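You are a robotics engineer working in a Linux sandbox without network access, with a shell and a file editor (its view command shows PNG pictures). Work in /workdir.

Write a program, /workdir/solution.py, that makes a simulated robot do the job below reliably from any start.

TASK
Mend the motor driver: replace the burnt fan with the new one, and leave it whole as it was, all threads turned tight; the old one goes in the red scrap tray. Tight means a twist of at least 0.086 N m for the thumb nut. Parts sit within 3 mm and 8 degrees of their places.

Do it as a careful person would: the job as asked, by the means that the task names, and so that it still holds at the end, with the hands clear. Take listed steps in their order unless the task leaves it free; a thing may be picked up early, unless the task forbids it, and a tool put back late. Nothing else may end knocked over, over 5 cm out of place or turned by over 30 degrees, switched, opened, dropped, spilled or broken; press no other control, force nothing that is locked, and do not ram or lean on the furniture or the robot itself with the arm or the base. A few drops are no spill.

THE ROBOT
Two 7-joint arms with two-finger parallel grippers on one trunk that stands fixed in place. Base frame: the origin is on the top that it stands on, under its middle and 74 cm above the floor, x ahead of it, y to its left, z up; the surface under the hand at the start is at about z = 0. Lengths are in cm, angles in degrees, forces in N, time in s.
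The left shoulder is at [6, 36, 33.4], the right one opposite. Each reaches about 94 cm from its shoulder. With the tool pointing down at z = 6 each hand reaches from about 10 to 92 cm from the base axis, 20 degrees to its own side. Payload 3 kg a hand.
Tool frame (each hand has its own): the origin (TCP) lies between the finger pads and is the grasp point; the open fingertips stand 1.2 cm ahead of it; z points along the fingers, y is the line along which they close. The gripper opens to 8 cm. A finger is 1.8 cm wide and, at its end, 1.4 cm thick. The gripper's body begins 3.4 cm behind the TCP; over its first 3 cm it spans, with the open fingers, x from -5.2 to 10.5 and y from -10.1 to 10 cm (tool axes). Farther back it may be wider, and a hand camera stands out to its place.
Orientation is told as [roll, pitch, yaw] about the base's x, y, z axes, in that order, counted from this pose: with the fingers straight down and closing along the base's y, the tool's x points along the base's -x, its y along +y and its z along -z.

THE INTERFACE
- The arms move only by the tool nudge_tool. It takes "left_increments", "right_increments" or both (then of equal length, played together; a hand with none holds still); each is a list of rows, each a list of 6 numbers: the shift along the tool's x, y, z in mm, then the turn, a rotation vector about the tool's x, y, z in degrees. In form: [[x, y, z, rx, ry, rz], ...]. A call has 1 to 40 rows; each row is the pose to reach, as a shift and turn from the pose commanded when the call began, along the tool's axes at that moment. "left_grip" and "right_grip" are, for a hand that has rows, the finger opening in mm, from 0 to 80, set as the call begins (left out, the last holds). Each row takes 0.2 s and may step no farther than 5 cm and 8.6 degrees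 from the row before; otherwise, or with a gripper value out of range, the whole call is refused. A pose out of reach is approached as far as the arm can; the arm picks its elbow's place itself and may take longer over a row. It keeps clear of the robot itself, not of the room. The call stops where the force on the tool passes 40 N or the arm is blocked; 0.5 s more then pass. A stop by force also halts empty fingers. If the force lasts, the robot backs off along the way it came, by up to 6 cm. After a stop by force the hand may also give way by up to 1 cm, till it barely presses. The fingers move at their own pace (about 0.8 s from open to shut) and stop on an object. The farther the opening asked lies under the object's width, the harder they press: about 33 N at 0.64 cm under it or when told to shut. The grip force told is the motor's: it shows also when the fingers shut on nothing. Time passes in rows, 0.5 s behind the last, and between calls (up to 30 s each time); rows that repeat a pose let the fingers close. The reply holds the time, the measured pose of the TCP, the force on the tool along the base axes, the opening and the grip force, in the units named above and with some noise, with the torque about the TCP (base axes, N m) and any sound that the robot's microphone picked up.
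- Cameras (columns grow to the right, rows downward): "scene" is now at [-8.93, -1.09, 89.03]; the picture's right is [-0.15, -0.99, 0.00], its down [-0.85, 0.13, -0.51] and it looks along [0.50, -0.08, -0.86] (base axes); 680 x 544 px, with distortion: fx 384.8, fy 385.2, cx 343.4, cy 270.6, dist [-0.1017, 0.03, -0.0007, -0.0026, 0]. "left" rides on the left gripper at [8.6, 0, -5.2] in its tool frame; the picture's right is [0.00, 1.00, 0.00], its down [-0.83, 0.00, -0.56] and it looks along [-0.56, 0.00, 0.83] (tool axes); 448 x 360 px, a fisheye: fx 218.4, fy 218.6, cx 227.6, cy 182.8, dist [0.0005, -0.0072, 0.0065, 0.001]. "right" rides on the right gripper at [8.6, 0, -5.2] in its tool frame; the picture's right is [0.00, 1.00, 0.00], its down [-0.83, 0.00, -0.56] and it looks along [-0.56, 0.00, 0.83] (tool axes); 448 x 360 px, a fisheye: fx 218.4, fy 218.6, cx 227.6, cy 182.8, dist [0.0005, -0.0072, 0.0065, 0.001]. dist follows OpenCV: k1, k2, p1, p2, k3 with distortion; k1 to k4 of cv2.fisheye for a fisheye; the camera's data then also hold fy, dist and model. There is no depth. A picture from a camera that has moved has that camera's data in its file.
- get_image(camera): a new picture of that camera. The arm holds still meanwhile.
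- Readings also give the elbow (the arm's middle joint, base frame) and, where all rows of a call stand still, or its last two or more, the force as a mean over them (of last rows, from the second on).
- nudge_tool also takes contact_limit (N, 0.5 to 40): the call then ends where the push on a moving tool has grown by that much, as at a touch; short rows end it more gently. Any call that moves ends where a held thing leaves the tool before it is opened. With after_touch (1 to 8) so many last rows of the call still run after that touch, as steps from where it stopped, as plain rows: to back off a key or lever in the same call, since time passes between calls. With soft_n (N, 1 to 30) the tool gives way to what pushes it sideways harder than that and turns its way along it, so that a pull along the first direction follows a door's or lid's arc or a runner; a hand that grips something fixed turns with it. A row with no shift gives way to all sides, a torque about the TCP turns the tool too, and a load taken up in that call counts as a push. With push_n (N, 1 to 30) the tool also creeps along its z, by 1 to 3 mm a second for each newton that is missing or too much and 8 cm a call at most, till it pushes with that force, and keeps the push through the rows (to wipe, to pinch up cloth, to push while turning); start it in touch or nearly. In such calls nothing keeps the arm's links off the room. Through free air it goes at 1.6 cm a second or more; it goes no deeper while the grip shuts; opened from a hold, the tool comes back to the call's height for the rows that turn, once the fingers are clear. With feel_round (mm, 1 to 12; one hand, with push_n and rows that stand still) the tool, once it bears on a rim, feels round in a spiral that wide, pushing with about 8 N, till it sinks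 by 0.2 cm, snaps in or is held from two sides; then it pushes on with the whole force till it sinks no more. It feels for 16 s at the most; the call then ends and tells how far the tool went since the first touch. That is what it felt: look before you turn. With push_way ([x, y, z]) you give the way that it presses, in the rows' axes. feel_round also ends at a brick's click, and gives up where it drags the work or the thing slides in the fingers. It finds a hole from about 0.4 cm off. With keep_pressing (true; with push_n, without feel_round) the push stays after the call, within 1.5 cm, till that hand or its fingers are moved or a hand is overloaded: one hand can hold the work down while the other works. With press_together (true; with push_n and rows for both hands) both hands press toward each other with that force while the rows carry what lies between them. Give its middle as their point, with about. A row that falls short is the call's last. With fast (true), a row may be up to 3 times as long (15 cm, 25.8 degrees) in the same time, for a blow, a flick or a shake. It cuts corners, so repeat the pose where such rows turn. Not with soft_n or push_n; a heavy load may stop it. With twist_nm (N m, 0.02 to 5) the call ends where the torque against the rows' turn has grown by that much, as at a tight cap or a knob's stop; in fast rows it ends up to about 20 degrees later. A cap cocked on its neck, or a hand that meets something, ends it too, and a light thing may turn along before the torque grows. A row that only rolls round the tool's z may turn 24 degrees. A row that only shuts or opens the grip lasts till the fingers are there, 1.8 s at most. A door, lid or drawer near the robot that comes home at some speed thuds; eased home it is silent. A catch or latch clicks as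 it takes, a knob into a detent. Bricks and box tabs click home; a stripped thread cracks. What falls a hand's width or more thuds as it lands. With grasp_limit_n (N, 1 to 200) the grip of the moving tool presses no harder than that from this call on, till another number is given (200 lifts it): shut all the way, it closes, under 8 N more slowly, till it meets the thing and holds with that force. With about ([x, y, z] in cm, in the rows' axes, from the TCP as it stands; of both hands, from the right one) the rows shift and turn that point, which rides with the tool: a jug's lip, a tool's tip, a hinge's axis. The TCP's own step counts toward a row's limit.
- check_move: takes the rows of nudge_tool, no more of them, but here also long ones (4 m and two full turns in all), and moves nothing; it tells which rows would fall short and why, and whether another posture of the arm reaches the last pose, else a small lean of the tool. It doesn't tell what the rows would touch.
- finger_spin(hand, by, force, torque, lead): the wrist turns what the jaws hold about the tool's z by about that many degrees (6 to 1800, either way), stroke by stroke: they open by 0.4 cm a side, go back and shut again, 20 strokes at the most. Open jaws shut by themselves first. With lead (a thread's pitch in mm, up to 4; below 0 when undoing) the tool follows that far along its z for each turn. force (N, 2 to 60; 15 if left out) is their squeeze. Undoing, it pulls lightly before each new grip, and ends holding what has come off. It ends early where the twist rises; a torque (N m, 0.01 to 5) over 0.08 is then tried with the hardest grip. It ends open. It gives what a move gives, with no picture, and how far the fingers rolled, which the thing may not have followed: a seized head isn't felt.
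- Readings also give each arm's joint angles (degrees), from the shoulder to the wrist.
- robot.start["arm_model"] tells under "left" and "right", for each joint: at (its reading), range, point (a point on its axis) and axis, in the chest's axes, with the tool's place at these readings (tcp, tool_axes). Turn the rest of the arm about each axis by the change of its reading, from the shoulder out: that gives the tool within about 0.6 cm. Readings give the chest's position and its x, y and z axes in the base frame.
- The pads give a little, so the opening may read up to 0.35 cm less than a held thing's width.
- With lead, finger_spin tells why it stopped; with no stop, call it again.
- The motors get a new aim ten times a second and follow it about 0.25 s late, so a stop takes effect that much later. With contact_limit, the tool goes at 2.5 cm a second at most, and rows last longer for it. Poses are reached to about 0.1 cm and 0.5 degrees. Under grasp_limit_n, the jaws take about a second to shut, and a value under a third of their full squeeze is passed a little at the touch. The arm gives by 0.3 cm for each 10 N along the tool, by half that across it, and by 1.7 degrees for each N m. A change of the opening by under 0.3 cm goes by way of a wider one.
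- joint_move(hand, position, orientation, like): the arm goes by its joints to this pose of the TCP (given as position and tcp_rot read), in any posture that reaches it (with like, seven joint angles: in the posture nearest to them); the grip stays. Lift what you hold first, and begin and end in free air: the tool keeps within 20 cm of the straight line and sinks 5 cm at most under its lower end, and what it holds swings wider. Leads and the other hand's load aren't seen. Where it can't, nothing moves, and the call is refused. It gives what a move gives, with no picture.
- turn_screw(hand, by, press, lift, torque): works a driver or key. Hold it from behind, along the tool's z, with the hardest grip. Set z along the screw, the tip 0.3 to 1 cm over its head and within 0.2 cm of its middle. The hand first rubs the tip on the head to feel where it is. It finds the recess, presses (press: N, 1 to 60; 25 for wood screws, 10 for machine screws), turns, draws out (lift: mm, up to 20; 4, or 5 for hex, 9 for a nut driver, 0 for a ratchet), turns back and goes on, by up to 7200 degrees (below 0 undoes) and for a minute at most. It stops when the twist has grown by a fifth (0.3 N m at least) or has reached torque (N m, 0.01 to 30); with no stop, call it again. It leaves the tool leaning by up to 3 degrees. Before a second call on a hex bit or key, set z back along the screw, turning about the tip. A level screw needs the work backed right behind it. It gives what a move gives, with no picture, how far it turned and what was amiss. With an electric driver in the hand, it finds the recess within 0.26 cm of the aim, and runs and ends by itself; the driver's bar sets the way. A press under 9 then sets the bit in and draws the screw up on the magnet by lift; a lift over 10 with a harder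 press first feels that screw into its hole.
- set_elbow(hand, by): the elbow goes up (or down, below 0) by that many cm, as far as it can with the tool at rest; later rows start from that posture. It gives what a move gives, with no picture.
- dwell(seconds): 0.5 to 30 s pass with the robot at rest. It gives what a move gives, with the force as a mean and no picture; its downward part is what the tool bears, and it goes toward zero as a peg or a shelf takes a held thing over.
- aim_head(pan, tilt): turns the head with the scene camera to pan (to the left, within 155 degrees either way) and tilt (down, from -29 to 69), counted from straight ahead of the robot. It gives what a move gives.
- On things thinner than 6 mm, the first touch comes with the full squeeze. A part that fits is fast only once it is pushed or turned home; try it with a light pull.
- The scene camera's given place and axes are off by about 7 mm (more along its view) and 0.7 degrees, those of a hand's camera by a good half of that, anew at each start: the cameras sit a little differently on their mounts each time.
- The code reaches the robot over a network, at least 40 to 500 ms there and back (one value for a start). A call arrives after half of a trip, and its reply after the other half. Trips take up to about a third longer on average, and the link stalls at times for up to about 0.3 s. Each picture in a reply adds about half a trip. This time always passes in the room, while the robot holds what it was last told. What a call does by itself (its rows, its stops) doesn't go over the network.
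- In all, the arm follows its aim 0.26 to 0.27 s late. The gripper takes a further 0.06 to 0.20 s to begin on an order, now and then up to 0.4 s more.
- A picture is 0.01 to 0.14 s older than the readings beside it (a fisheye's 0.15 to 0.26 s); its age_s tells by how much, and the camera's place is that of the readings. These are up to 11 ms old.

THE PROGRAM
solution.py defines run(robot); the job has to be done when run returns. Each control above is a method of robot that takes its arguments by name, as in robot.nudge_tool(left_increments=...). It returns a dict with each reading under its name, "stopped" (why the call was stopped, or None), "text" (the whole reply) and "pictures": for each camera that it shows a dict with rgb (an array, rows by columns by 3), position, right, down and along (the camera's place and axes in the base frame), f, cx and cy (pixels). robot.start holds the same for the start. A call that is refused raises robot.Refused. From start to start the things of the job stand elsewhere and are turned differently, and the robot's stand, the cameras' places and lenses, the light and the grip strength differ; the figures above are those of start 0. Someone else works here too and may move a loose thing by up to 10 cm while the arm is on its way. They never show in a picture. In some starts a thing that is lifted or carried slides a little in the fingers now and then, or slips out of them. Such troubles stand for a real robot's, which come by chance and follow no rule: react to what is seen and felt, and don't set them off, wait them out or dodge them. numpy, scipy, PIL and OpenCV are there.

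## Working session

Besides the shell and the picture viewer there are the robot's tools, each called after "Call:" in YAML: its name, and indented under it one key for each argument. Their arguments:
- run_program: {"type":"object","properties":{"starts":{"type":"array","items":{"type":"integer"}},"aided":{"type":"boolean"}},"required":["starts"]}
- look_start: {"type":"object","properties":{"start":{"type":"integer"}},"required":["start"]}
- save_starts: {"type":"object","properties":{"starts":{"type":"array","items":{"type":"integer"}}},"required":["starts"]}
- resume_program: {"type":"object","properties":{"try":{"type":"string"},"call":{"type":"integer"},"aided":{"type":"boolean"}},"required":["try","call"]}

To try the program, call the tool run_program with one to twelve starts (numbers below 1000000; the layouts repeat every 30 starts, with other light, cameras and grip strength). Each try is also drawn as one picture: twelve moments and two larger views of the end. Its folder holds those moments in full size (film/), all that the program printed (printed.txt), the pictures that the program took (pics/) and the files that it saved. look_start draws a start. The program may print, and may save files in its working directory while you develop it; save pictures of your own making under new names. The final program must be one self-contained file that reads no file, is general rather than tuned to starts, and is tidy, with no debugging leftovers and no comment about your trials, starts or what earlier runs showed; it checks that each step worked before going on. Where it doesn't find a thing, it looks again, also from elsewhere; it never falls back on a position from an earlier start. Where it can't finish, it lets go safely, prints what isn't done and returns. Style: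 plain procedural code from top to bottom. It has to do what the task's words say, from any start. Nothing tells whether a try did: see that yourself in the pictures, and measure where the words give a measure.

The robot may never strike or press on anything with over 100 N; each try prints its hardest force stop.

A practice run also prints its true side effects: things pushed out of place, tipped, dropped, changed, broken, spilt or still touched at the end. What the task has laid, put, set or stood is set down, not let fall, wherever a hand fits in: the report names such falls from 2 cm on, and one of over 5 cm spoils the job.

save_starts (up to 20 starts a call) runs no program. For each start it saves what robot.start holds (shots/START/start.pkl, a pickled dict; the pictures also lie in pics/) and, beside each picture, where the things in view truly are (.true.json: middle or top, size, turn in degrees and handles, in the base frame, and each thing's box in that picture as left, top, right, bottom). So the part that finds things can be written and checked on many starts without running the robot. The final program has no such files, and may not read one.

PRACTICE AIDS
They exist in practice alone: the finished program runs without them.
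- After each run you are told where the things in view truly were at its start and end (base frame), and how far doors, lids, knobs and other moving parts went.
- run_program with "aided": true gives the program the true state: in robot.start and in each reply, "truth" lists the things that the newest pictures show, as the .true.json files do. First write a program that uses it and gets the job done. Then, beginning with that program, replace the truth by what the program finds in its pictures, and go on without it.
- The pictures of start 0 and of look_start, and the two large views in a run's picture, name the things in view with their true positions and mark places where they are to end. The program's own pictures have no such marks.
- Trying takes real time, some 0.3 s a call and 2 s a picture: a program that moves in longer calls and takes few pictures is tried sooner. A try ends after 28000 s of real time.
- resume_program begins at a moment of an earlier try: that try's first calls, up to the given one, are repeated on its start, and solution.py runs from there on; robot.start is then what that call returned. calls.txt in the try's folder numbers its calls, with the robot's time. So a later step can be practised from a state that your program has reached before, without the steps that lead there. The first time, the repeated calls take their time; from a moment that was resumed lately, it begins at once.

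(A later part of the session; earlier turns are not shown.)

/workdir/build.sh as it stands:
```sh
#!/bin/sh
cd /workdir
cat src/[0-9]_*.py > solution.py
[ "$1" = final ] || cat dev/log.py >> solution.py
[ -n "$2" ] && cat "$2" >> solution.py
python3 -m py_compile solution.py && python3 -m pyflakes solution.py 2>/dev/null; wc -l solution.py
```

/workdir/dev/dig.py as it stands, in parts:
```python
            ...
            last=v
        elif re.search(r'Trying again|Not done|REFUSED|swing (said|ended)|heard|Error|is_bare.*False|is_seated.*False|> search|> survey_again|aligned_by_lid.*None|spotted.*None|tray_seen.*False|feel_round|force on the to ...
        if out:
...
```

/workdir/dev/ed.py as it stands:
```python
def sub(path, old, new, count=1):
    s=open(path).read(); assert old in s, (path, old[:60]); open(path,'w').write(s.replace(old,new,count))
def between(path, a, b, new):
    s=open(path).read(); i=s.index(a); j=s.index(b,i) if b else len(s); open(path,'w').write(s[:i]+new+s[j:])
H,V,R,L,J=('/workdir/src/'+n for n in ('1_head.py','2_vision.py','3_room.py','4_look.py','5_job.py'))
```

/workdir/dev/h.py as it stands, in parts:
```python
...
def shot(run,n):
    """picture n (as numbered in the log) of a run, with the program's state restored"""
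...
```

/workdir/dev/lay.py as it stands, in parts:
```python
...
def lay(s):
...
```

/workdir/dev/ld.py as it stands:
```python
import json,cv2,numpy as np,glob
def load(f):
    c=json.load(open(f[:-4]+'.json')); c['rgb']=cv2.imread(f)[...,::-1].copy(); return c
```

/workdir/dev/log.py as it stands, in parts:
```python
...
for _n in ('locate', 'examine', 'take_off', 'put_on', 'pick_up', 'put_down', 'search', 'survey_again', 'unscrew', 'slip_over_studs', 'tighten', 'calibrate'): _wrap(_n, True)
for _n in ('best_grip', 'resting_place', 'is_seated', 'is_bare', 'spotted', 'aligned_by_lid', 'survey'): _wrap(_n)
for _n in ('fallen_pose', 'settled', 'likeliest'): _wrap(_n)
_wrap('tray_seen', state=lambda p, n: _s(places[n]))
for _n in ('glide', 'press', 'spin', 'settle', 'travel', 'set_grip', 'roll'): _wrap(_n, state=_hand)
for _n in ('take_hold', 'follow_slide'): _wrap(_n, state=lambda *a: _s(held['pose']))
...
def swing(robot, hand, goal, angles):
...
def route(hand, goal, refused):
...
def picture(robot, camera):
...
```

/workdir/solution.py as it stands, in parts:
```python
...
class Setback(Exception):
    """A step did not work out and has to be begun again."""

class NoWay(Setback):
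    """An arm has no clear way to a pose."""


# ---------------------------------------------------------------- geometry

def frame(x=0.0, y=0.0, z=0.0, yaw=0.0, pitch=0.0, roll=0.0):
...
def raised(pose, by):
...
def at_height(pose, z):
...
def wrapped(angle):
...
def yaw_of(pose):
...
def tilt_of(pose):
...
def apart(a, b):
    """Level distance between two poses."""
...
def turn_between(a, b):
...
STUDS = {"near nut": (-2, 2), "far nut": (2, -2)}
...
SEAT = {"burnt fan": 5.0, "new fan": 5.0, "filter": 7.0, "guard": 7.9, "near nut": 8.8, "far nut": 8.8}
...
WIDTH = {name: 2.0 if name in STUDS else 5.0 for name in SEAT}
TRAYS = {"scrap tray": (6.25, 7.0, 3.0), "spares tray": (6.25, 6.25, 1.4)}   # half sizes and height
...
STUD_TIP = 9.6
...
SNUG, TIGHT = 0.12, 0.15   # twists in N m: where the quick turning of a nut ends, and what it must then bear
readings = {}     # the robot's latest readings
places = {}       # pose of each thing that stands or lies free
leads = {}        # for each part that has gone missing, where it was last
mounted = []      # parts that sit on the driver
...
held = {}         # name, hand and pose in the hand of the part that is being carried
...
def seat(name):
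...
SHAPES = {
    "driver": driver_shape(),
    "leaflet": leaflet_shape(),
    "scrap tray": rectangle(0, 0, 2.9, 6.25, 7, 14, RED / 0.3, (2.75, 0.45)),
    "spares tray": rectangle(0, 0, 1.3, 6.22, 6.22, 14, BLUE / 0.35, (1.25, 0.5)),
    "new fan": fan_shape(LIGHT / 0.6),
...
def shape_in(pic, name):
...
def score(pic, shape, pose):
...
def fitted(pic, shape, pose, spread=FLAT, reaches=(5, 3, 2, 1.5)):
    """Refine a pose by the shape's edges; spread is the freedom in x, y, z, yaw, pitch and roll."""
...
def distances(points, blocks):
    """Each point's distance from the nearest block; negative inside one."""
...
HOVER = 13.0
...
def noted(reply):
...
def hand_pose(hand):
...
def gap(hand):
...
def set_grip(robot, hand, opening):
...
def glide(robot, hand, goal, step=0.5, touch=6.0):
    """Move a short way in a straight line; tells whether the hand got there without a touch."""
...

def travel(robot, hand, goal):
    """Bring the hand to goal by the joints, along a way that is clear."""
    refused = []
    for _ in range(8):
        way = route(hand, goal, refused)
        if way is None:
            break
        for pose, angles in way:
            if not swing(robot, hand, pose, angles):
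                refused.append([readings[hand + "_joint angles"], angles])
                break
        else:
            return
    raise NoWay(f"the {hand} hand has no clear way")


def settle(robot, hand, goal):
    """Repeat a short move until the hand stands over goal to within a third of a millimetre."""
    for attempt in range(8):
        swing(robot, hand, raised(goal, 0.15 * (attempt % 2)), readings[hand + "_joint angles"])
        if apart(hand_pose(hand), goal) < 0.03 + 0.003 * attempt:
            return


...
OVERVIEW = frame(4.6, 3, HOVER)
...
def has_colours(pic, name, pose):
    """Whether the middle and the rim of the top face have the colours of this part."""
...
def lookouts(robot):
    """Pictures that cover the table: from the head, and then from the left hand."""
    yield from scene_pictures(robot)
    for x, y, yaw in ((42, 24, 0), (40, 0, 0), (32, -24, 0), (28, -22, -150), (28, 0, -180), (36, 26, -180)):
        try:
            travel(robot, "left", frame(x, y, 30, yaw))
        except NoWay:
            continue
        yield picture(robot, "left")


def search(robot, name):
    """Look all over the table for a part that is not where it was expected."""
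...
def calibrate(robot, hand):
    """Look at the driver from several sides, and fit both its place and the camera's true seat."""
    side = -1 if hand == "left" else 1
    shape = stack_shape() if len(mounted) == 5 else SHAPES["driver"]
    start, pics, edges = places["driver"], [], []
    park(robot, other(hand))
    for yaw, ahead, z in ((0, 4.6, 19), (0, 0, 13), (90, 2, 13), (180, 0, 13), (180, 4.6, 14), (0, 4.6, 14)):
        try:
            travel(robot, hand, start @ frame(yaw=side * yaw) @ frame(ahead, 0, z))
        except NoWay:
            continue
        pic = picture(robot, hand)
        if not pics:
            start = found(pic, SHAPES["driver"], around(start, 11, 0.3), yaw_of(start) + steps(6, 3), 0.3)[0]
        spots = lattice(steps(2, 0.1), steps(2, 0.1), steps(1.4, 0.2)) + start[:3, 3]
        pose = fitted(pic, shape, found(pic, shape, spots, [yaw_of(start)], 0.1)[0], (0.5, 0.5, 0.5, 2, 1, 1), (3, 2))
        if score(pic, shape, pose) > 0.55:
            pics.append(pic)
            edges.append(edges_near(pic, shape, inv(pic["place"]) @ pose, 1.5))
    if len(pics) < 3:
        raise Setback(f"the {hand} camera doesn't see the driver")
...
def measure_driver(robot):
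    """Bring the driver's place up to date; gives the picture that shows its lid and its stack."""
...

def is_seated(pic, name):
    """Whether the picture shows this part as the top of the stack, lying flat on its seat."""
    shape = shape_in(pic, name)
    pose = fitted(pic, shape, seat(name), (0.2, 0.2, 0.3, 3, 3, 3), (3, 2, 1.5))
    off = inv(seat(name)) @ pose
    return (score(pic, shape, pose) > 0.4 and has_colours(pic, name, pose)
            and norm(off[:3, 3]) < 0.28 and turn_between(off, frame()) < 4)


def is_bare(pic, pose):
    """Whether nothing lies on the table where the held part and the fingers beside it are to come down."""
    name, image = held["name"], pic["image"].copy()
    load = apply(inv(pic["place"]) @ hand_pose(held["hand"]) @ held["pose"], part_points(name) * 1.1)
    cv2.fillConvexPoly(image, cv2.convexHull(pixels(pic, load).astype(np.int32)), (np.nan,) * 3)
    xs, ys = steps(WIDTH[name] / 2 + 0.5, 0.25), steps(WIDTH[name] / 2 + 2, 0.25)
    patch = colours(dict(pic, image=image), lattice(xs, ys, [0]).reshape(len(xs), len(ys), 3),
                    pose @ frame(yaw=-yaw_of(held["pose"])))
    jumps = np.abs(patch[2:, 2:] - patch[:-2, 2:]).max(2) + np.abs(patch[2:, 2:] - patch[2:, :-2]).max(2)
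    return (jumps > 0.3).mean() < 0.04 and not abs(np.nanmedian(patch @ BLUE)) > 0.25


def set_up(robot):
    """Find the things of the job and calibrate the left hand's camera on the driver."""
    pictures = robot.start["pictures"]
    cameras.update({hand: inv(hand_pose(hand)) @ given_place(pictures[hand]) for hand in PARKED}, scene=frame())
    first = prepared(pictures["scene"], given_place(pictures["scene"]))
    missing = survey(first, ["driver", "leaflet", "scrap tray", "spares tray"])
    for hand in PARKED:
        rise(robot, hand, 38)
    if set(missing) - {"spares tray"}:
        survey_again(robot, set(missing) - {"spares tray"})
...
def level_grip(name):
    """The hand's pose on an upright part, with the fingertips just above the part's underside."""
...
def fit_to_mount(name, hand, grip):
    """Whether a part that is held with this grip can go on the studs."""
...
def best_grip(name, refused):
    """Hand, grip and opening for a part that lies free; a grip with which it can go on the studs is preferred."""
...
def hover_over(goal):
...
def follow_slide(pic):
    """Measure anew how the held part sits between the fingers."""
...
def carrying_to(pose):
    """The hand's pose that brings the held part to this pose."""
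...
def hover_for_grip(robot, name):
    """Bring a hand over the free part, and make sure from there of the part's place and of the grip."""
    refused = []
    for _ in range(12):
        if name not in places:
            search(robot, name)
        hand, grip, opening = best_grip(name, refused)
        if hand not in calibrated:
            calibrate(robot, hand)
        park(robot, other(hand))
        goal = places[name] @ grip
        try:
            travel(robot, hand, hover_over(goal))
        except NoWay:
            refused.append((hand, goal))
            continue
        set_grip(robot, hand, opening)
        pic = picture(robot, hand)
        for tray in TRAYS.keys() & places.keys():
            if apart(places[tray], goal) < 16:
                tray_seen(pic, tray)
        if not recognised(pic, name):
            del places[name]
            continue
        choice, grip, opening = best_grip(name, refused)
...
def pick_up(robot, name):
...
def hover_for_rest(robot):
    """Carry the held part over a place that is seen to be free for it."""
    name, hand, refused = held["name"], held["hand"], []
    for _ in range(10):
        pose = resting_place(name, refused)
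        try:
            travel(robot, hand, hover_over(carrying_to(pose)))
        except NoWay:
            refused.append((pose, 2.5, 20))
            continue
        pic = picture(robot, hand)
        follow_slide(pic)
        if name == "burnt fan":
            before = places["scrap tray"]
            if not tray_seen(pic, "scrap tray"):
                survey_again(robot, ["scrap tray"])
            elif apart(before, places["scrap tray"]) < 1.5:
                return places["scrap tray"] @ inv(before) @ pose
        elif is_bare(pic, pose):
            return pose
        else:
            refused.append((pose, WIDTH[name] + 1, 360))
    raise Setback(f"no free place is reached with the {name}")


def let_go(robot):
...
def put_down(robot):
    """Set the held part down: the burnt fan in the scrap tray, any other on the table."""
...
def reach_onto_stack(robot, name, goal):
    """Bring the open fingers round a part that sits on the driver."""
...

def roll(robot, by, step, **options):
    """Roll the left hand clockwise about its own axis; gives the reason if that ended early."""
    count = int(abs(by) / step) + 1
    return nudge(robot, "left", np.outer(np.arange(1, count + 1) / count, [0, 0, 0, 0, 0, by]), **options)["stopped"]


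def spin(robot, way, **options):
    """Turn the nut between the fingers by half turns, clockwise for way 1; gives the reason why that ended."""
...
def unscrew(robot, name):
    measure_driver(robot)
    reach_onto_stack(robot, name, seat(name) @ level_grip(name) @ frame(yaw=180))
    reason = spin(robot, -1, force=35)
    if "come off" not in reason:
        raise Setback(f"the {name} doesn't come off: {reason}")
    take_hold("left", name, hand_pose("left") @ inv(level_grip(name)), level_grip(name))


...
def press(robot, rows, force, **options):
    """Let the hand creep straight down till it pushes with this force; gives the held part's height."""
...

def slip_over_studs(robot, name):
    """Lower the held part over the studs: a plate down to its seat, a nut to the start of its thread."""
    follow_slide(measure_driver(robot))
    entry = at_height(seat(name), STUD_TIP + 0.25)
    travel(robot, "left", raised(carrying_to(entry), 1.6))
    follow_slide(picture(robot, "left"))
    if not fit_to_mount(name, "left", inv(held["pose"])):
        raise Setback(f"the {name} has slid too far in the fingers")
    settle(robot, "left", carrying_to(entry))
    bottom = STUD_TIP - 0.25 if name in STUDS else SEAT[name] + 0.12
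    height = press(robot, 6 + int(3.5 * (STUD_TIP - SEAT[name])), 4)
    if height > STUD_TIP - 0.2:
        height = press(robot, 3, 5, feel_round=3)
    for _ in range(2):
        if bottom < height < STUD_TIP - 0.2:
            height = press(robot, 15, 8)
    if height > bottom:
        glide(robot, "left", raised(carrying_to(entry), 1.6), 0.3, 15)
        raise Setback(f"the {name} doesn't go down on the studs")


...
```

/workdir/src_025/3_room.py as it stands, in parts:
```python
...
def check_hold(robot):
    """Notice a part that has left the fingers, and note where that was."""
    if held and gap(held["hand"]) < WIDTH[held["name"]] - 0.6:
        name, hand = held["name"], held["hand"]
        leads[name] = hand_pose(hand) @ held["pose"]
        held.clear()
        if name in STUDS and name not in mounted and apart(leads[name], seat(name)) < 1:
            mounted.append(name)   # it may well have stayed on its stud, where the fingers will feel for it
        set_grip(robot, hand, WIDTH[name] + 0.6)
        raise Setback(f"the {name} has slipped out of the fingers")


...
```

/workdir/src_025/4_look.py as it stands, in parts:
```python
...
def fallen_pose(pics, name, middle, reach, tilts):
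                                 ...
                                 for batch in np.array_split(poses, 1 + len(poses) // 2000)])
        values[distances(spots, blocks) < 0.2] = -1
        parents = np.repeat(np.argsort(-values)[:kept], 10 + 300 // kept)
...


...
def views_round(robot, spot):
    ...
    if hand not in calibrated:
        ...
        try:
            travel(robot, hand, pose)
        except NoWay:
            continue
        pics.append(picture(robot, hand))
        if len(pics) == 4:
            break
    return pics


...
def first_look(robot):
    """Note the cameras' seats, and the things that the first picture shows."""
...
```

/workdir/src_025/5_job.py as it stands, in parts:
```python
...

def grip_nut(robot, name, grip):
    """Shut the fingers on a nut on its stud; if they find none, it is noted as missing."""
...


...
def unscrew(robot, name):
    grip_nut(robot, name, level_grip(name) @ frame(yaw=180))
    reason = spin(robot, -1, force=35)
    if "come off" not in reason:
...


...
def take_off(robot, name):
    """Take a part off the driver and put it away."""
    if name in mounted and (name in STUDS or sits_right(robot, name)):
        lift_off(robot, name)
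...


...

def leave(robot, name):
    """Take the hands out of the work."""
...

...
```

```bash
cd /workdir && cat > /tmp/e.py <<'EOF'
exec(open('/workdir/dev/ed.py').read())
sub(H,'''

class NoWay(Setback):
    """An arm has no clear way to a pose."""
''','')
between(R,'def travel(robot, hand, goal):','def settle(','''def travelled(robot, hand, goal):
    """Bring the hand to goal by the joints, along a way that is clear; tells whether there was one."""
    refused = []
    for _ in range(8):
        way = route(hand, goal, refused)
        if way is None:
            break
        for pose, angles in way:
            if not swing(robot, hand, pose, angles):
                refused.append([readings[hand + "_joint angles"], angles])
                break
        else:
            return True
    return False


def travel(robot, hand, goal):
    if not travelled(robot, hand, goal):
        raise Setback(f"the {hand} hand has no clear way")


''')
sub(R,'''        if name in STUDS and name not in mounted and apart(leads[name], seat(name)) < 1:
            mounted.append(name)   # it may well have stayed on its stud, where the fingers will feel for it
''','')
sub(L,'''        try:
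            travel(robot, "left", frame(x, y, 30, yaw))
        except NoWay:
            continue
        yield picture(robot, "left")
''','''        if travelled(robot, "left", frame(x, y, 30, yaw)):
            yield picture(robot, "left")
''')
sub(L,'''        try:
            travel(robot, hand, pose)
        except NoWay:
            continue
        pics.append(picture(robot, hand))
        if len(pics) == 4:
            break
''','''        if len(pics) < 4 and travelled(robot, hand, pose):
            pics.append(picture(robot, hand))
''')
sub(L,'''        try:
            travel(robot, hand, start @ frame(yaw=side * yaw) @ frame(ahead, 0, z))
        except NoWay:
            continue
''','''        if not travelled(robot, hand, start @ frame(yaw=side * yaw) @ frame(ahead, 0, z)):
            continue
''')
sub(L,'values[distances(spots, blocks) < 0.2] = -1','values[distances(spots + [0, 0, 0.4], blocks) < 0.2] = -1')
between(L,'def is_seated(pic, name):','def is_bare(','''def is_seated(pic, name):
    """Whether the picture shows this part on top of the stack, lying flat on its seat."""
    shape, (least, turn) = shape_in(pic, name), (0.55, 0) if name in STUDS else (0.4, 3)
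    pose = fitted(pic, shape, seat(name), (0.2, 0.2, 0.3, turn, turn, turn), (3, 2, 1.5))
    off = inv(seat(name)) @ pose
    return (score(pic, shape, pose) > least and has_colours(pic, name, pose)
            and norm(off[:3, 3]) < 0.28 and turn_between(off, frame()) < 4)


def is_on_studs(name):
    """Whether a part that was taken to lie free is in fact on the studs; if so, it is noted as mounted."""
    off = inv(seat(name)) @ places[name]
    square = tilt_of(off) < 15 if name in STUDS else turn_between(off, frame()) < 4
    if square and apart(off, frame()) < 0.28 and abs(off[2, 3]) < (1.1 if name in STUDS else 0.28):
        mounted.append(name)
        del places[name]
    return name in mounted


def sits_right(robot, name):
    """Whether a part that was taken to be mounted is so; if not, it is found and noted as lying free."""
    if is_seated(measure_driver(robot), name):
        return True
    mounted.remove(name)
    leads[name] = seat(name)
    search(robot, name)
    return is_on_studs(name)


''')
sub(J,'''        hand, grip, opening = best_grip(name, refused)
        if hand not in calibrated:''','''        if is_on_studs(name):
            raise Setback(f"the {name} is on the studs")
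        hand, grip, opening = best_grip(name, refused)
        if hand not in calibrated:''')
sub(J,'''        try:
            travel(robot, hand, hover_over(goal))
        except NoWay:
            refused.append((hand, goal))
''','''        if not travelled(robot, hand, hover_over(goal)):
            refused.append((hand, goal))
''')
sub(J,'''        try:
            travel(robot, hand, hover_over(carrying_to(pose)))
        except NoWay:
''','''        if not travelled(robot, hand, hover_over(carrying_to(pose))):
''')
between(J,'def grip_nut(robot, name, grip):','def roll(','''def grip_nut(robot, name):
    set_grip(robot, "left", 0)
    if abs(gap("left") - WIDTH[name]) > 0.3:
        raise Setback(f"the fingers missed the {name}")


''')
sub(J,'''    grip_nut(robot, name, level_grip(name) @ frame(yaw=180))
''','''    reach_onto_stack(robot, name, seat(name) @ level_grip(name) @ frame(yaw=180))
    grip_nut(robot, name)
''')
sub(J,'if name in mounted and (name in STUDS or sits_right(robot, name)):','if name in mounted and sits_right(robot, name):')
between(J,'def slip_over_studs(robot, name):','def leave(','''def over_studs(name, height):
    """The hand's pose that holds the part this high over the tips of the studs."""
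    return carrying_to(at_height(seat(name), STUD_TIP + height))


def fetch(robot, name):
    """Bring the part over the studs in the left hand, in a grip with which it can go on them; gives the view there."""
    for _ in range(6):
        if not held:
            pick_up(robot, name)
        if fit_to_mount(name, held["hand"], inv(held["pose"])) and travelled(robot, "left", over_studs(name, 1.85)):
            pic = picture(robot, "left")
            follow_slide(pic)
            if fit_to_mount(name, "left", inv(held["pose"])):
                return pic
        put_down(robot)
    raise Setback(f"the {name} can't be gripped the right way")


def slip_over_studs(robot, name):
    """Fetch the part and lower it over the studs: a plate down to its seat, a nut to the start of its thread."""
    pic = fetch(robot, name)
    if score(pic, SHAPES["driver"], fitted(pic, SHAPES["driver"], places["driver"])) < 0.45:
        measure_driver(robot)
        travel(robot, "left", over_studs(name, 1.85))
    settle(robot, "left", over_studs(name, 0.25))
    bottom = STUD_TIP - 0.25 if name in STUDS else SEAT[name] + 0.12
    height = press(robot, 6 + int(3.5 * (STUD_TIP - SEAT[name])), 4)
    if height > STUD_TIP - 0.2:
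        height = press(robot, 3, 5, feel_round=3)
    for _ in range(2):
        if bottom < height < STUD_TIP - 0.2:
            height = press(robot, 15, 8)
    if height > bottom:
        glide(robot, "left", at_height(hand_pose("left"), HOVER), 0.3, 15)
        measure_driver(robot)
        raise Setback(f"the {name} doesn't go down on the studs")
    mounted.append(name)


def tighten(robot, name):
    """Run the nut down its thread, and turn it on slowly till it bears the full twist."""
    held.clear()
    reason = spin(robot, 1, force=20, torque=SNUG)
    if "twist" not in reason:
        raise Setback(f"the {name} doesn't turn tight: {reason}")
    roll(robot, wrapped(yaw_of(hand_pose("left")) - yaw_of(places["driver"]) + 90) - 90, 23)
    grip_nut(robot, name)
    reason = roll(robot, 78, 2, twist_nm=TIGHT) or ""
    set_grip(robot, "left", WIDTH[name] + 1.2)
    if "torque grew" not in reason:
        raise Setback(f"the {name} doesn't bear the twist")
    glide(robot, "left", at_height(hand_pose("left"), HOVER), touch=15)


def put_on(robot, name):
    """Fix a part in its place on the driver."""
    if name not in mounted or not sits_right(robot, name):
        slip_over_studs(robot, name)
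    elif name in STUDS:
        reach_onto_stack(robot, name, raised(seat(name) @ level_grip(name), 0.2))
        grip_nut(robot, name)
    if name in STUDS:
        tighten(robot, name)
    elif held:
        let_go(robot)
    if not sits_right(robot, name):
        raise Setback(f"the {name} doesn't sit right")


''')
sub('/workdir/dev/log.py',"'settle', 'travel',","'settle', 'travelled',")
sub('/workdir/dev/log.py',"'is_seated', 'is_bare',","'is_seated', 'is_on_studs', 'is_bare',")
sub('/workdir/dev/dig.py',"Trying again","Setback")
EOF
python3 /tmp/e.py && ./build.sh dev && grep -n NoWay solution.py; python3 -m pyflakes --version
cat > dev/g3.py <<'EOF'
from h import *
rows=[]
for d in sorted(glob.glob('/workdir/runs/02[34]_start*')):
    run=d.split('/')[-1]
    try: log=pickle.load(open(d+'/log.pkl','rb'))
    except Exception as e: print(run,e); continue
    for n,e in enumerate(log,1):
        if e['camera']!='left' or 'driver' not in e['places'] or n<8 or e['held']: continue
        off=inv(e['places']['driver'])@e['hand']
        if apart(off,OVERVIEW)<0.3 and abs(off[2,3]-13)<0.2:
            pic=shot(run,n)
            if n<len(log): places['driver']=log[n]['places']['driver']
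            for name in STUDS:
                if 'guard' in mounted:
                    shape=shape_in(pic,name); p=fitted(pic,shape,seat(name),(0.2,0.2,0.3,0,0,0),(3,2,1.5)); o=inv(seat(name))@p
                    rows.append((name,name in mounted,score(pic,shape,p),norm(o[:3,3]),has_colours(pic,name,p),is_seated(pic,name)))
for name in STUDS:
    for m in (True,False):
        a=np.array([x[2:] for x in rows if x[0]==name and x[1]==m],float)
        if len(a): print(name,m,len(a),'min',a.min(0).round(2),'max',a.max(0).round(2))
EOF
cd dev && OMP_NUM_THREADS=1 python3 g3.py
```

```text
1662 solution.py
near nut True 26 min [0.68 0.02 1.   1.  ] max [0.8  0.16 1.   1.  ]
near nut False 54 min [0.02 0.02 1.   0.  ] max [0.34 0.14 1.   0.  ]
far nut True 49 min [0.75 0.02 1.   1.  ] max [0.86 0.13 1.   1.  ]
far nut False 31 min [0.05 0.01 0.   0.  ] max [0.4  0.15 0.   0.  ]
python3.13: No module named pyflakes
```

```bash
cd /workdir && cat > dev/lint.py <<'EOF'
import ast,sys,builtins,symtable,re
src=open(sys.argv[1] if len(sys.argv)>1 else '/workdir/solution.py').read()
top=symtable.symtable(src,'s','exec'); defined={s.get_name() for s in top.get_symbols() if s.is_assigned() or s.is_imported() or s.is_namespace()}
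used=set()
def walk(t):
    for s in t.get_symbols():
        if s.is_referenced() and (s.is_global() or t is top):
            used.add(s.get_name())
            if s.get_name() not in defined and not hasattr(builtins,s.get_name()): print('undefined',s.get_name(),'in',t.get_name())
        if t is not top and s.is_local() and s.get_name() in defined and t.get_type()=='function' and '-s' in sys.argv: print('shadows',s.get_name(),'in',t.get_name())
    for c in t.get_children(): walk(c)
walk(top)
print('unused',sorted(defined-used-{'run'}))
tree=ast.parse(src)
for f in ast.walk(tree):
    if isinstance(f,ast.FunctionDef):
        loads={n.id for n in ast.walk(f) if isinstance(n,ast.Name) and isinstance(n.ctx,ast.Load)}
        stores={n.id for n in ast.walk(f) if isinstance(n,ast.Name) and isinstance(n.ctx,ast.Store)}|{a.arg for a in f.args.args}
        for n in stores-loads-{'_'}: print('unused local',n,'in',f.name)
print('long lines',[i+1 for i,l in enumerate(src.split('\n')) if len(l)>120])
EOF
./build.sh final && python3 dev/lint.py solution.py -s
cat > dev/g4.py <<'EOF'
from h import *
class Rb: pass
bad=0
for s in range(40):
    r=Rb(); r.start=pickle.load(open(f'/workdir/shots/{s}/start.pkl','rb'))
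    places.clear(); readings.clear(); noted(r.start); mounted[:]=["burnt fan", "filter", "guard", *STUDS]
    first_look(r); T=lay(s)
    if 'new fan' in places:
        p=places['new fan']; e=wrapped(yaw_of(p)+180-T['plug'])
        print(s,'%.1f %.0f'%(norm(p[:2,3]-T['hub'][:2]),e),[k for k in ('driver','leaflet',*TRAYS) if k not in places],end=' | ')
    else: print(s,'none',[k for k in ('driver','leaflet',*TRAYS) if k not in places],end=' | ')
EOF
cd dev && OMP_NUM_THREADS=1 timeout 560 python3 g4.py
```

```text
1587 solution.py
shadows roll in frame
shadows name in seat
shadows name in genexpr
shadows name in centre_of
shadows name in shape_in
shadows gap in scores
shadows gap in best_pose
shadows found in solved
shadows reaches in fitted
shadows gap in solid_scores
shadows name in with_plug
shadows name in blocks_of
shadows name in obstacles
shadows name in part_points
shadows name in floor_under
shadows name in check_hold
shadows name in has_colours
shadows name in in_sight
shadows name in likeliest
shadows name in spotted
shadows name in recognised
shadows name in tray_seen
shadows name in survey
shadows name in resting_scores
shadows gap in resting_scores
shadows name in fallen_pose
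shadows gap in fallen_pose
shadows name in settled
shadows name in is_plain
shadows name in examine
shadows name in search
shadows name in is_seated
shadows name in is_on_studs
shadows name in sits_right
shadows name in is_bare
shadows name in locate
shadows name in level_grip
shadows name in grips
shadows name in fit_to_mount
shadows name in best_grip
shadows name in take_hold
shadows name in close_on
shadows name in hover_for_grip
shadows name in pick_up
shadows name in most_upright
shadows name in in_scrap_tray
shadows name in resting_places
shadows name in resting_place
shadows name in hover_for_rest
shadows name in let_go
shadows name in put_down
shadows name in reach_onto_stack
shadows name in grip_nut
shadows name in unscrew
shadows name in lift_off
shadows name in is_put_away
shadows name in take_off
shadows name in over_studs
shadows name in fetch
shadows name in slip_over_studs
shadows name in tighten
shadows name in put_on
shadows name in leave
shadows name in genexpr
shadows name in genexpr
shadows name in carried_out
shadows name in give_up
shadows name in run
shadows name in genexpr
unused []
unused local name in leave
long lines [216, 525, 622, 1121, 1122, 1153, 1287]
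0 0.5 0 [] | 1 1.7 0 [] | 2 1.2 1 [] | 3 0.9 -0 [] | 4 1.1 -1 [] | 5 1.6 -0 [] | 6 1.4 1 [] | 7 1.1 0 [] | 8 0.5 -0 [] | 9 1.9 -1 [] | 10 0.8 1 [] | 11 0.7 -0 [] | 12 2.7 1 [] | 13 1.3 1 [] | 14 0.7 0 [] | 15 0.5 -0 [] | 16 1.1 1 [] | 17 1.7 1 [] | 18 0.5 2 [] | 19 2.1 0 [] | 20 1.2 -2 [] | 21 1.4 -0 [] | 22 1.2 1 [] | 23 1.3 -0 [] | 24 2.9 0 [] | 25 1.0 1 [] | 26 2.3 -1 [] | 27 1.5 0 [] | 28 1.9 0 [] | 29 1.6 2 [] | 30 1.0 -2 [] | 31 1.3 1 [] | 32 0.5 -0 [] | 33 1.9 1 [] | 34 2.1 0 [] | 35 0.6 -1 [] | 36 0.2 1 [] | 37 0.8 1 [] | 38 0.6 0 [] | 39 1.0 -1 [] | 
```

```bash
cd /workdir && ./build.sh dev
```

```text
1662 solution.py
```

Call:
run_program:
  starts: [0,3,4,8,11,12,14,15,16,17,18,19]
  aided: true

```text
start 0: the program ran to its end; ended at 1296 s after 541 calls; force stops 0; side effects: none; picture: runs/025_start0/film.png
truly, at the start (base frame, cm): new fan middle [21.9, 11.7, 1.0], turned 51.0 degrees; dust filter middle [27.1, -3.7, 7.4], turned -90.0 degrees; fan guard middle [27.1, -3.7, 8.3], turned -90.0 degrees; thumb nut middle [25.1, -1.7, 9.5], turned -90.0 degrees; thumb nut middle [29.1, -5.7, 9.5], turned -90.0 degrees; burnt fan middle [26.7, -3.7, 6.0], turned -90.0 degrees; red scrap tray top [26.2, -28.9, 0.4], turned -84.0 degrees; motor driver leaflet middle [47.8, -6.3, 13.3], turned -92.0 degrees; motor driver middle [26.0, -1.2, 4.8], turned -90.0 degrees; new fan rotor middle [21.6, 12.0, 1.0], turned to -0.0 degrees (shut 0.0, open 360.0); spares tray middle [25.6, 25.4, 0.7], turned -65.0 degrees; scrap tray middle [26.2, -28.9, 1.5], turned -84.0 degrees
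truly, at the end (base frame, cm): new fan middle [26.8, -3.6, 6.0], turned -89.0 degrees; dust filter middle [27.1, -3.7, 7.4], turned -90.0 degrees; fan guard middle [27.2, -3.7, 8.3], turned -90.0 degrees; thumb nut middle [25.1, -1.6, 9.5], turned 100.0 degrees; thumb nut middle [29.1, -5.6, 9.5], turned 54.0 degrees; burnt fan middle [25.6, -29.0, 1.4], turned -84.0 degrees; red scrap tray top [26.2, -28.9, 0.4], turned -84.0 degrees
truly, parts that move: new fan rotor turns from 0 (shut) to 360 (open) degrees: -0 at the start, -5.1 to 8.8 on the way, 8.3 at the end; burnt fan rotor turns from 0 (shut) to 360 (open) degrees: 0 at the start, 0 to 0 on the way, 0 at the end

start 3: the program ran to its end; ended at 1311 s after 448 calls; force stops 0; side effects: none; picture: runs/025_start3/film.png
truly, at the start (base frame, cm): new fan middle [39.1, 7.0, 1.0], turned -23.0 degrees; dust filter middle [27.1, 6.3, 7.4], turned -90.0 degrees; fan guard middle [27.1, 6.3, 8.3], turned -90.0 degrees; thumb nut middle [25.1, 8.3, 9.5], turned -90.0 degrees; thumb nut middle [29.1, 4.3, 9.5], turned -90.0 degrees; burnt fan middle [26.7, 6.3, 6.0], turned -90.0 degrees; red scrap tray top [25.3, -13.2, 0.4], turned -122.0 degrees; motor driver leaflet middle [55.9, 4.2, 13.3], turned -91.0 degrees
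truly, at the end (base frame, cm): new fan middle [26.7, 6.3, 6.0], turned -91.0 degrees; dust filter middle [27.2, 6.3, 7.4], turned -91.0 degrees; fan guard middle [27.1, 6.3, 8.3], turned -90.0 degrees; thumb nut middle [25.1, 8.4, 9.5], turned 65.0 degrees; thumb nut middle [29.1, 4.3, 9.5], turned 52.0 degrees; burnt fan middle [24.9, -13.1, 1.4], turned -92.0 degrees; red scrap tray top [25.3, -13.2, 0.4], turned -122.0 degrees
truly, parts that move: new fan rotor turns from 0 (shut) to 360 (open) degrees: 0 at the start, -0.1 to 4 on the way, 3.9 at the end; burnt fan rotor turns from 0 (shut) to 360 (open) degrees: 0 at the start, 0 to 0 on the way, 0 at the end

start 4: the program ran to its end; ended at 1205 s after 446 calls; force stops 0; side effects: none; picture: runs/025_start4/film.png
truly, at the start (base frame, cm): new fan middle [31.9, 18.2, 1.0], turned -26.0 degrees; dust filter middle [22.1, 1.3, 7.4], turned -90.0 degrees; fan guard middle [22.1, 1.3, 8.3], turned -90.0 degrees; thumb nut middle [20.1, 3.3, 9.5], turned -90.0 degrees; thumb nut middle [24.1, -0.7, 9.5], turned -90.0 degrees; burnt fan middle [21.7, 1.3, 6.0], turned -90.0 degrees; red scrap tray top [24.4, -20.3, 0.4], turned -74.0 degrees; motor driver leaflet middle [48.5, 1.0, 13.3], turned -87.0 degrees; new fan rotor middle [32.1, 18.6, 1.0], turned to -0.0 degrees (shut 0.0, open 360.0); scrap tray middle [24.4, -20.3, 1.5], turned -74.0 degrees; motor driver middle [21.0, 3.8, 4.8], turned -90.0 degrees; spares tray middle [18.9, 22.9, 0.7], turned -90.0 degrees
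truly, at the end (base frame, cm): new fan middle [21.8, 1.4, 6.0], turned -90.0 degrees; dust filter middle [22.2, 1.4, 7.4], turned -90.0 degrees; fan guard middle [22.2, 1.4, 8.3], turned -90.0 degrees; thumb nut middle [20.1, 3.4, 9.5], turned 44.0 degrees; thumb nut middle [24.2, -0.6, 9.5], turned -163.0 degrees; burnt fan middle [23.9, -20.2, 1.4], turned -104.0 degrees; red scrap tray top [24.4, -20.3, 0.4], turned -74.0 degrees
truly, parts that move: new fan rotor turns from 0 (shut) to 360 (open) degrees: -0 at the start, -0 to 1.8 on the way, 1.7 at the end; burnt fan rotor turns from 0 (shut) to 360 (open) degrees: 0 at the start, 0 to 0 on the way, 0 at the end

start 8: the program ran to its end; ended at 640 s after 331 calls; force stops 0; side effects: none; picture: runs/025_start8/film.png
truly, at the start (base frame, cm): new fan middle [12.1, 23.3, 1.0], turned -167.0 degrees; dust filter middle [27.1, 6.3, 7.4], turned -90.0 degrees; fan guard middle [27.1, 6.3, 8.3], turned -90.0 degrees; thumb nut middle [25.1, 8.3, 9.5], turned -90.0 degrees; thumb nut middle [29.1, 4.3, 9.5], turned -90.0 degrees; burnt fan middle [26.7, 6.3, 6.0], turned -90.0 degrees; red scrap tray top [23.9, -13.4, 0.4], turned -107.0 degrees; motor driver leaflet middle [48.7, -3.8, 13.3], turned -92.0 degrees; spares tray middle [29.7, 35.1, 0.7], turned -79.0 degrees; scrap tray middle [23.9, -13.4, 1.5], turned -107.0 degrees
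truly, at the end (base frame, cm): new fan middle [12.1, 23.3, 1.0], turned -167.0 degrees; dust filter middle [12.0, -10.0, 0.5], turned -90.0 degrees; fan guard middle [42.1, 30.1, 0.5], turned -90.0 degrees; thumb nut middle [36.0, 22.0, 0.7], turned 95.0 degrees; thumb nut middle [16.1, -4.0, 0.7], turned 87.0 degrees; burnt fan middle [26.7, 6.4, 6.0], turned -90.0 degrees; red scrap tray top [23.9, -13.4, 0.4], turned -107.0 degrees
truly, parts that move: new fan rotor turns from 0 (shut) to 360 (open) degrees: -0 at the start, -0 to -0 on the way, -0 at the end; burnt fan rotor turns from 0 (shut) to 360 (open) degrees: 0 at the start, 0 to 0 on the way, 0 at the end

start 11: the program ran to its end; ended at 1446 s after 576 calls; force stops 0; side effects: none; picture: runs/025_start11/film.png
truly, at the start (base frame, cm): new fan middle [9.3, 20.4, 1.0], turned 49.0 degrees; dust filter middle [27.1, -3.7, 7.4], turned -90.0 degrees; fan guard middle [27.1, -3.7, 8.3], turned -90.0 degrees; thumb nut middle [25.1, -1.7, 9.5], turned -90.0 degrees; thumb nut middle [29.1, -5.7, 9.5], turned -90.0 degrees; burnt fan middle [26.7, -3.7, 6.0], turned -90.0 degrees; red scrap tray top [23.5, -22.0, 0.4], turned -62.0 degrees; motor driver leaflet middle [49.9, 5.5, 13.3], turned -73.0 degrees; scrap tray middle [23.5, -22.0, 1.5], turned -62.0 degrees
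truly, at the end (base frame, cm): new fan middle [26.8, -3.6, 6.0], turned -90.0 degrees; dust filter middle [27.2, -3.6, 7.4], turned -90.0 degrees; fan guard middle [27.2, -3.6, 8.3], turned -90.0 degrees; thumb nut middle [25.1, -1.6, 9.5], turned 55.0 degrees; thumb nut middle [29.2, -5.6, 9.5], turned 48.0 degrees; burnt fan middle [23.0, -22.0, 1.4], turned -91.0 degrees; red scrap tray top [23.5, -22.0, 0.4], turned -62.0 degrees
truly, parts that move: new fan rotor turns from 0 (shut) to 360 (open) degrees: -0 at the start, -21.8 to -0 on the way, -21.7 at the end; burnt fan rotor turns from 0 (shut) to 360 (open) degrees: 0 at the start, 0 to 0 on the way, 0 at the end

start 12: the program ran to its end; ended at 1419 s after 589 calls; force stops 0; side effects: none; picture: runs/025_start12/film.png
truly, at the start (base frame, cm): new fan middle [30.7, 24.0, 1.0], turned 9.0 degrees; dust filter middle [22.1, 6.3, 7.4], turned -90.0 degrees; fan guard middle [22.1, 6.3, 8.3], turned -90.0 degrees; thumb nut middle [20.1, 8.3, 9.5], turned -90.0 degrees; thumb nut middle [24.1, 4.3, 9.5], turned -90.0 degrees; burnt fan middle [21.7, 6.3, 6.0], turned -90.0 degrees; red scrap tray top [21.9, -23.0, 0.4], turned -57.0 degrees; motor driver leaflet middle [48.9, 9.6, 13.3], turned -100.0 degrees; new fan rotor middle [30.6, 24.4, 1.0], turned to -0.0 degrees (shut 0.0, open 360.0); spares tray middle [22.8, 33.4, 0.7], turned -104.0 degrees
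truly, at the end (base frame, cm): new fan middle [21.8, 6.4, 6.0], turned -90.0 degrees; dust filter middle [22.1, 6.4, 7.4], turned -90.0 degrees; fan guard middle [22.1, 6.4, 8.3], turned -90.0 degrees; thumb nut middle [20.1, 8.4, 9.5], turned -74.0 degrees; thumb nut middle [24.1, 4.4, 9.5], turned 65.0 degrees; burnt fan middle [21.4, -23.0, 1.4], turned -87.0 degrees; red scrap tray top [21.9, -23.0, 0.4], turned -57.0 degrees
truly, parts that move: new fan rotor turns from 0 (shut) to 360 (open) degrees: -0 at the start, -5.9 to 6 on the way, 6 at the end; burnt fan rotor turns from 0 (shut) to 360 (open) degrees: 0 at the start, -0.2 to 0 on the way, -0.2 at the end

start 14: the program ran to its end; ended at 1179 s after 460 calls; force stops 0; side effects: none; picture: runs/025_start14/film.png
truly, at the start (base frame, cm): new fan middle [20.0, 10.4, 1.0], turned 177.0 degrees; dust filter middle [32.1, 6.3, 7.4], turned -90.0 degrees; fan guard middle [32.1, 6.3, 8.3], turned -90.0 degrees; thumb nut middle [30.1, 8.3, 9.5], turned -90.0 degrees; thumb nut middle [34.1, 4.3, 9.5], turned -90.0 degrees; burnt fan middle [31.7, 6.3, 6.0], turned -90.0 degrees; red scrap tray top [27.6, -18.8, 0.4], turned -101.0 degrees; motor driver leaflet middle [56.4, -3.3, 13.3], turned -95.0 degrees; spares tray middle [35.3, 34.9, 0.7], turned -105.0 degrees; motor driver middle [31.0, 8.8, 4.8], turned -90.0 degrees; scrap tray middle [27.6, -18.8, 1.5], turned -101.0 degrees
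truly, at the end (base frame, cm): new fan middle [31.6, 6.3, 6.0], turned -91.0 degrees; dust filter middle [32.1, 6.3, 7.4], turned -91.0 degrees; fan guard middle [32.1, 6.3, 8.3], turned -91.0 degrees; thumb nut middle [30.0, 8.4, 9.5], turned -108.0 degrees; thumb nut middle [34.0, 4.3, 9.5], turned 63.0 degrees; burnt fan middle [27.1, -18.7, 1.4], turned -101.0 degrees; red scrap tray top [27.6, -18.8, 0.4], turned -101.0 degrees
truly, parts that move: new fan rotor turns from 0 (shut) to 360 (open) degrees: 0 at the start, -5.6 to 0 on the way, -5.6 at the end; burnt fan rotor turns from 0 (shut) to 360 (open) degrees: -0 at the start, -0 to -0 on the way, -0 at the end

start 15: the program ran to its end; ended at 1183 s after 456 calls; force stops 0; side effects: none; picture: runs/025_start15/film.png
truly, at the start (base frame, cm): new fan middle [41.0, 23.9, 1.0], turned -90.0 degrees; dust filter middle [32.1, 1.3, 7.4], turned -90.0 degrees; fan guard middle [32.1, 1.3, 8.3], turned -90.0 degrees; thumb nut middle [30.1, 3.3, 9.5], turned -90.0 degrees; thumb nut middle [34.1, -0.7, 9.5], turned -90.0 degrees; burnt fan middle [31.7, 1.3, 6.0], turned -90.0 degrees; red scrap tray top [29.4, -20.5, 0.4], turned -102.0 degrees; motor driver leaflet middle [58.9, 3.0, 13.3], turned -82.0 degrees; scrap tray middle [29.4, -20.5, 1.5], turned -102.0 degrees; new fan rotor middle [41.4, 23.9, 1.0], turned to 0.0 degrees (shut 0.0, open 360.0); motor driver middle [31.0, 3.8, 4.8], turned -90.0 degrees
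truly, at the end (base frame, cm): new fan middle [31.8, 1.3, 6.0], turned -90.0 degrees; dust filter middle [32.2, 1.3, 7.4], turned -90.0 degrees; fan guard middle [32.2, 1.3, 8.3], turned -90.0 degrees; thumb nut middle [30.2, 3.4, 9.5], turned 53.0 degrees; thumb nut middle [34.2, -0.6, 9.5], turned 96.0 degrees; burnt fan middle [28.8, -20.4, 1.4], turned -101.0 degrees; red scrap tray top [29.4, -20.5, 0.4], turned -102.0 degrees
truly, parts that move: new fan rotor turns from 0 (shut) to 360 (open) degrees: 0 at the start, -2.5 to 0 on the way, -2.4 at the end; burnt fan rotor turns from 0 (shut) to 360 (open) degrees: 0 at the start, 0 to 0 on the way, 0 at the end

start 16: the program ran to its end; ended at 1136 s after 446 calls; force stops 0; side effects: none; picture: runs/025_start16/film.png
truly, at the start (base frame, cm): new fan middle [38.9, 19.4, 1.0], turned 125.0 degrees; dust filter middle [27.1, 6.3, 7.4], turned -90.0 degrees; fan guard middle [27.1, 6.3, 8.3], turned -90.0 degrees; thumb nut middle [25.1, 8.3, 9.5], turned -90.0 degrees; thumb nut middle [29.1, 4.3, 9.5], turned -90.0 degrees; burnt fan middle [26.7, 6.3, 6.0], turned -90.0 degrees; red scrap tray top [22.0, -18.4, 0.4], turned -76.0 degrees; motor driver leaflet middle [55.5, 6.9, 13.3], turned -90.0 degrees; new fan rotor middle [38.6, 19.2, 1.0], turned to 0.0 degrees (shut 0.0, open 360.0); spares tray middle [30.8, 37.0, 0.7], turned -88.0 degrees
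truly, at the end (base frame, cm): new fan middle [26.8, 6.4, 6.0], turned -90.0 degrees; dust filter middle [27.2, 6.4, 7.4], turned -90.0 degrees; fan guard middle [27.2, 6.4, 8.3], turned -90.0 degrees; thumb nut middle [25.1, 8.5, 9.5], turned 61.0 degrees; thumb nut middle [29.1, 4.5, 9.5], turned 56.0 degrees; burnt fan middle [21.4, -18.5, 1.4], turned -76.0 degrees; red scrap tray top [22.0, -18.4, 0.4], turned -76.0 degrees
truly, parts that move: new fan rotor turns from 0 (shut) to 360 (open) degrees: 0 at the start, 0 to 14.5 on the way, 14.3 at the end; burnt fan rotor turns from 0 (shut) to 360 (open) degrees: 0 at the start, 0 to 0 on the way, 0 at the end

start 17: the program ran to its end; ended at 1264 s after 470 calls; force stops 0; side effects: none; picture: runs/025_start17/film.png
truly, at the start (base frame, cm): new fan middle [31.0, 17.8, 1.0], turned 82.0 degrees; dust filter middle [32.1, 1.3, 7.4], turned -90.0 degrees; fan guard middle [32.1, 1.3, 8.3], turned -90.0 degrees; thumb nut middle [30.1, 3.3, 9.5], turned -90.0 degrees; thumb nut middle [34.1, -0.7, 9.5], turned -90.0 degrees; burnt fan middle [31.7, 1.3, 6.0], turned -90.0 degrees; red scrap tray top [31.0, -22.6, 0.4], turned -84.0 degrees; motor driver leaflet middle [51.7, -1.0, 13.3], turned -94.0 degrees; spares tray middle [30.7, 31.7, 0.7], turned -95.0 degrees; new fan rotor middle [30.6, 17.9, 1.0], turned to -0.0 degrees (shut 0.0, open 360.0); scrap tray middle [31.0, -22.6, 1.5], turned -84.0 degrees
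truly, at the end (base frame, cm): new fan middle [31.7, 1.4, 6.0], turned -90.0 degrees; dust filter middle [32.2, 1.4, 7.4], turned -90.0 degrees; fan guard middle [32.2, 1.4, 8.3], turned -90.0 degrees; thumb nut middle [30.1, 3.4, 9.5], turned 109.0 degrees; thumb nut middle [34.1, -0.6, 9.5], turned 57.0 degrees; burnt fan middle [30.5, -22.7, 1.4], turned -83.0 degrees; red scrap tray top [31.0, -22.6, 0.4], turned -84.0 degrees
truly, parts that move: new fan rotor turns from 0 (shut) to 360 (open) degrees: -0 at the start, -14.7 to 0.1 on the way, -14.7 at the end; burnt fan rotor turns from 0 (shut) to 360 (open) degrees: 0 at the start, 0 to 0 on the way, 0 at the end

start 18: the program ran to its end; ended at 770 s after 365 calls; force stops 0; side effects: none; picture: runs/025_start18/film.png
truly, at the start (base frame, cm): new fan middle [34.8, 32.1, 1.0], turned -148.0 degrees; dust filter middle [27.1, -3.7, 7.4], turned -90.0 degrees; fan guard middle [27.1, -3.7, 8.3], turned -90.0 degrees; thumb nut middle [25.1, -1.7, 9.5], turned -90.0 degrees; thumb nut middle [29.1, -5.7, 9.5], turned -90.0 degrees; burnt fan middle [26.7, -3.7, 6.0], turned -90.0 degrees; red scrap tray top [21.8, -29.5, 0.4], turned -81.0 degrees; motor driver leaflet middle [49.4, -14.7, 13.3], turned -77.0 degrees; new fan rotor middle [35.0, 31.7, 1.0], turned to -0.0 degrees (shut 0.0, open 360.0); scrap tray middle [21.8, -29.5, 1.5], turned -81.0 degrees; spares tray middle [27.4, 26.3, 0.7], turned -61.0 degrees; motor driver middle [26.0, -1.2, 4.8], turned -90.0 degrees
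truly, at the end (base frame, cm): new fan middle [34.8, 32.1, 1.0], turned -148.0 degrees; dust filter middle [30.0, 14.0, 0.5], turned 179.0 degrees; fan guard middle [16.1, -12.2, 0.5], turned -91.0 degrees; thumb nut middle [30.1, -20.0, 0.7], turned 88.0 degrees; thumb nut middle [28.0, -15.9, 0.7], turned 175.0 degrees; burnt fan middle [21.7, -29.8, 1.4], turned -21.0 degrees; red scrap tray top [21.8, -29.5, 0.4], turned -81.0 degrees
truly, parts that move: new fan rotor turns from 0 (shut) to 360 (open) degrees: -0 at the start, -0 to -0 on the way, -0 at the end; burnt fan rotor turns from 0 (shut) to 360 (open) degrees: 0 at the start, 0 to 0 on the way, 0 at the end

start 19: the program ran to its end; ended at 1723 s after 549 calls; force stops 0; side effects: none; picture: runs/025_start19/film.png
truly, at the start (base frame, cm): new fan middle [33.2, 23.1, 1.0], turned 160.0 degrees; dust filter middle [32.1, 6.3, 7.4], turned -90.0 degrees; fan guard middle [32.1, 6.3, 8.3], turned -90.0 degrees; thumb nut middle [30.1, 8.3, 9.5], turned -90.0 degrees; thumb nut middle [34.1, 4.3, 9.5], turned -90.0 degrees; burnt fan middle [31.7, 6.3, 6.0], turned -90.0 degrees; red scrap tray top [30.0, -19.8, 0.4], turned -103.0 degrees; motor driver leaflet middle [52.0, -6.0, 13.3], turned -89.0 degrees; spares tray middle [36.0, 34.9, 0.7], turned -86.0 degrees; new fan rotor middle [33.1, 22.7, 1.0], turned to 0.0 degrees (shut 0.0, open 360.0); scrap tray middle [30.0, -19.8, 1.5], turned -103.0 degrees; motor driver middle [31.0, 8.8, 4.8], turned -90.0 degrees
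truly, at the end (base frame, cm): new fan middle [33.2, 23.1, 1.0], turned 160.0 degrees; dust filter middle [32.0, 6.4, 7.5], turned -91.0 degrees; fan guard middle [32.0, 6.4, 8.4], turned -91.0 degrees; thumb nut middle [20.0, -1.9, 0.7], turned 94.0 degrees; thumb nut middle [17.9, -16.1, 0.9], turned 52.0 degrees; burnt fan middle [31.6, 6.4, 6.0], turned -91.0 degrees; red scrap tray top [30.0, -19.8, 0.4], turned -103.0 degrees
truly, parts that move: new fan rotor turns from 0 (shut) to 360 (open) degrees: 0 at the start, 0 to 0 on the way, 0 at the end
```

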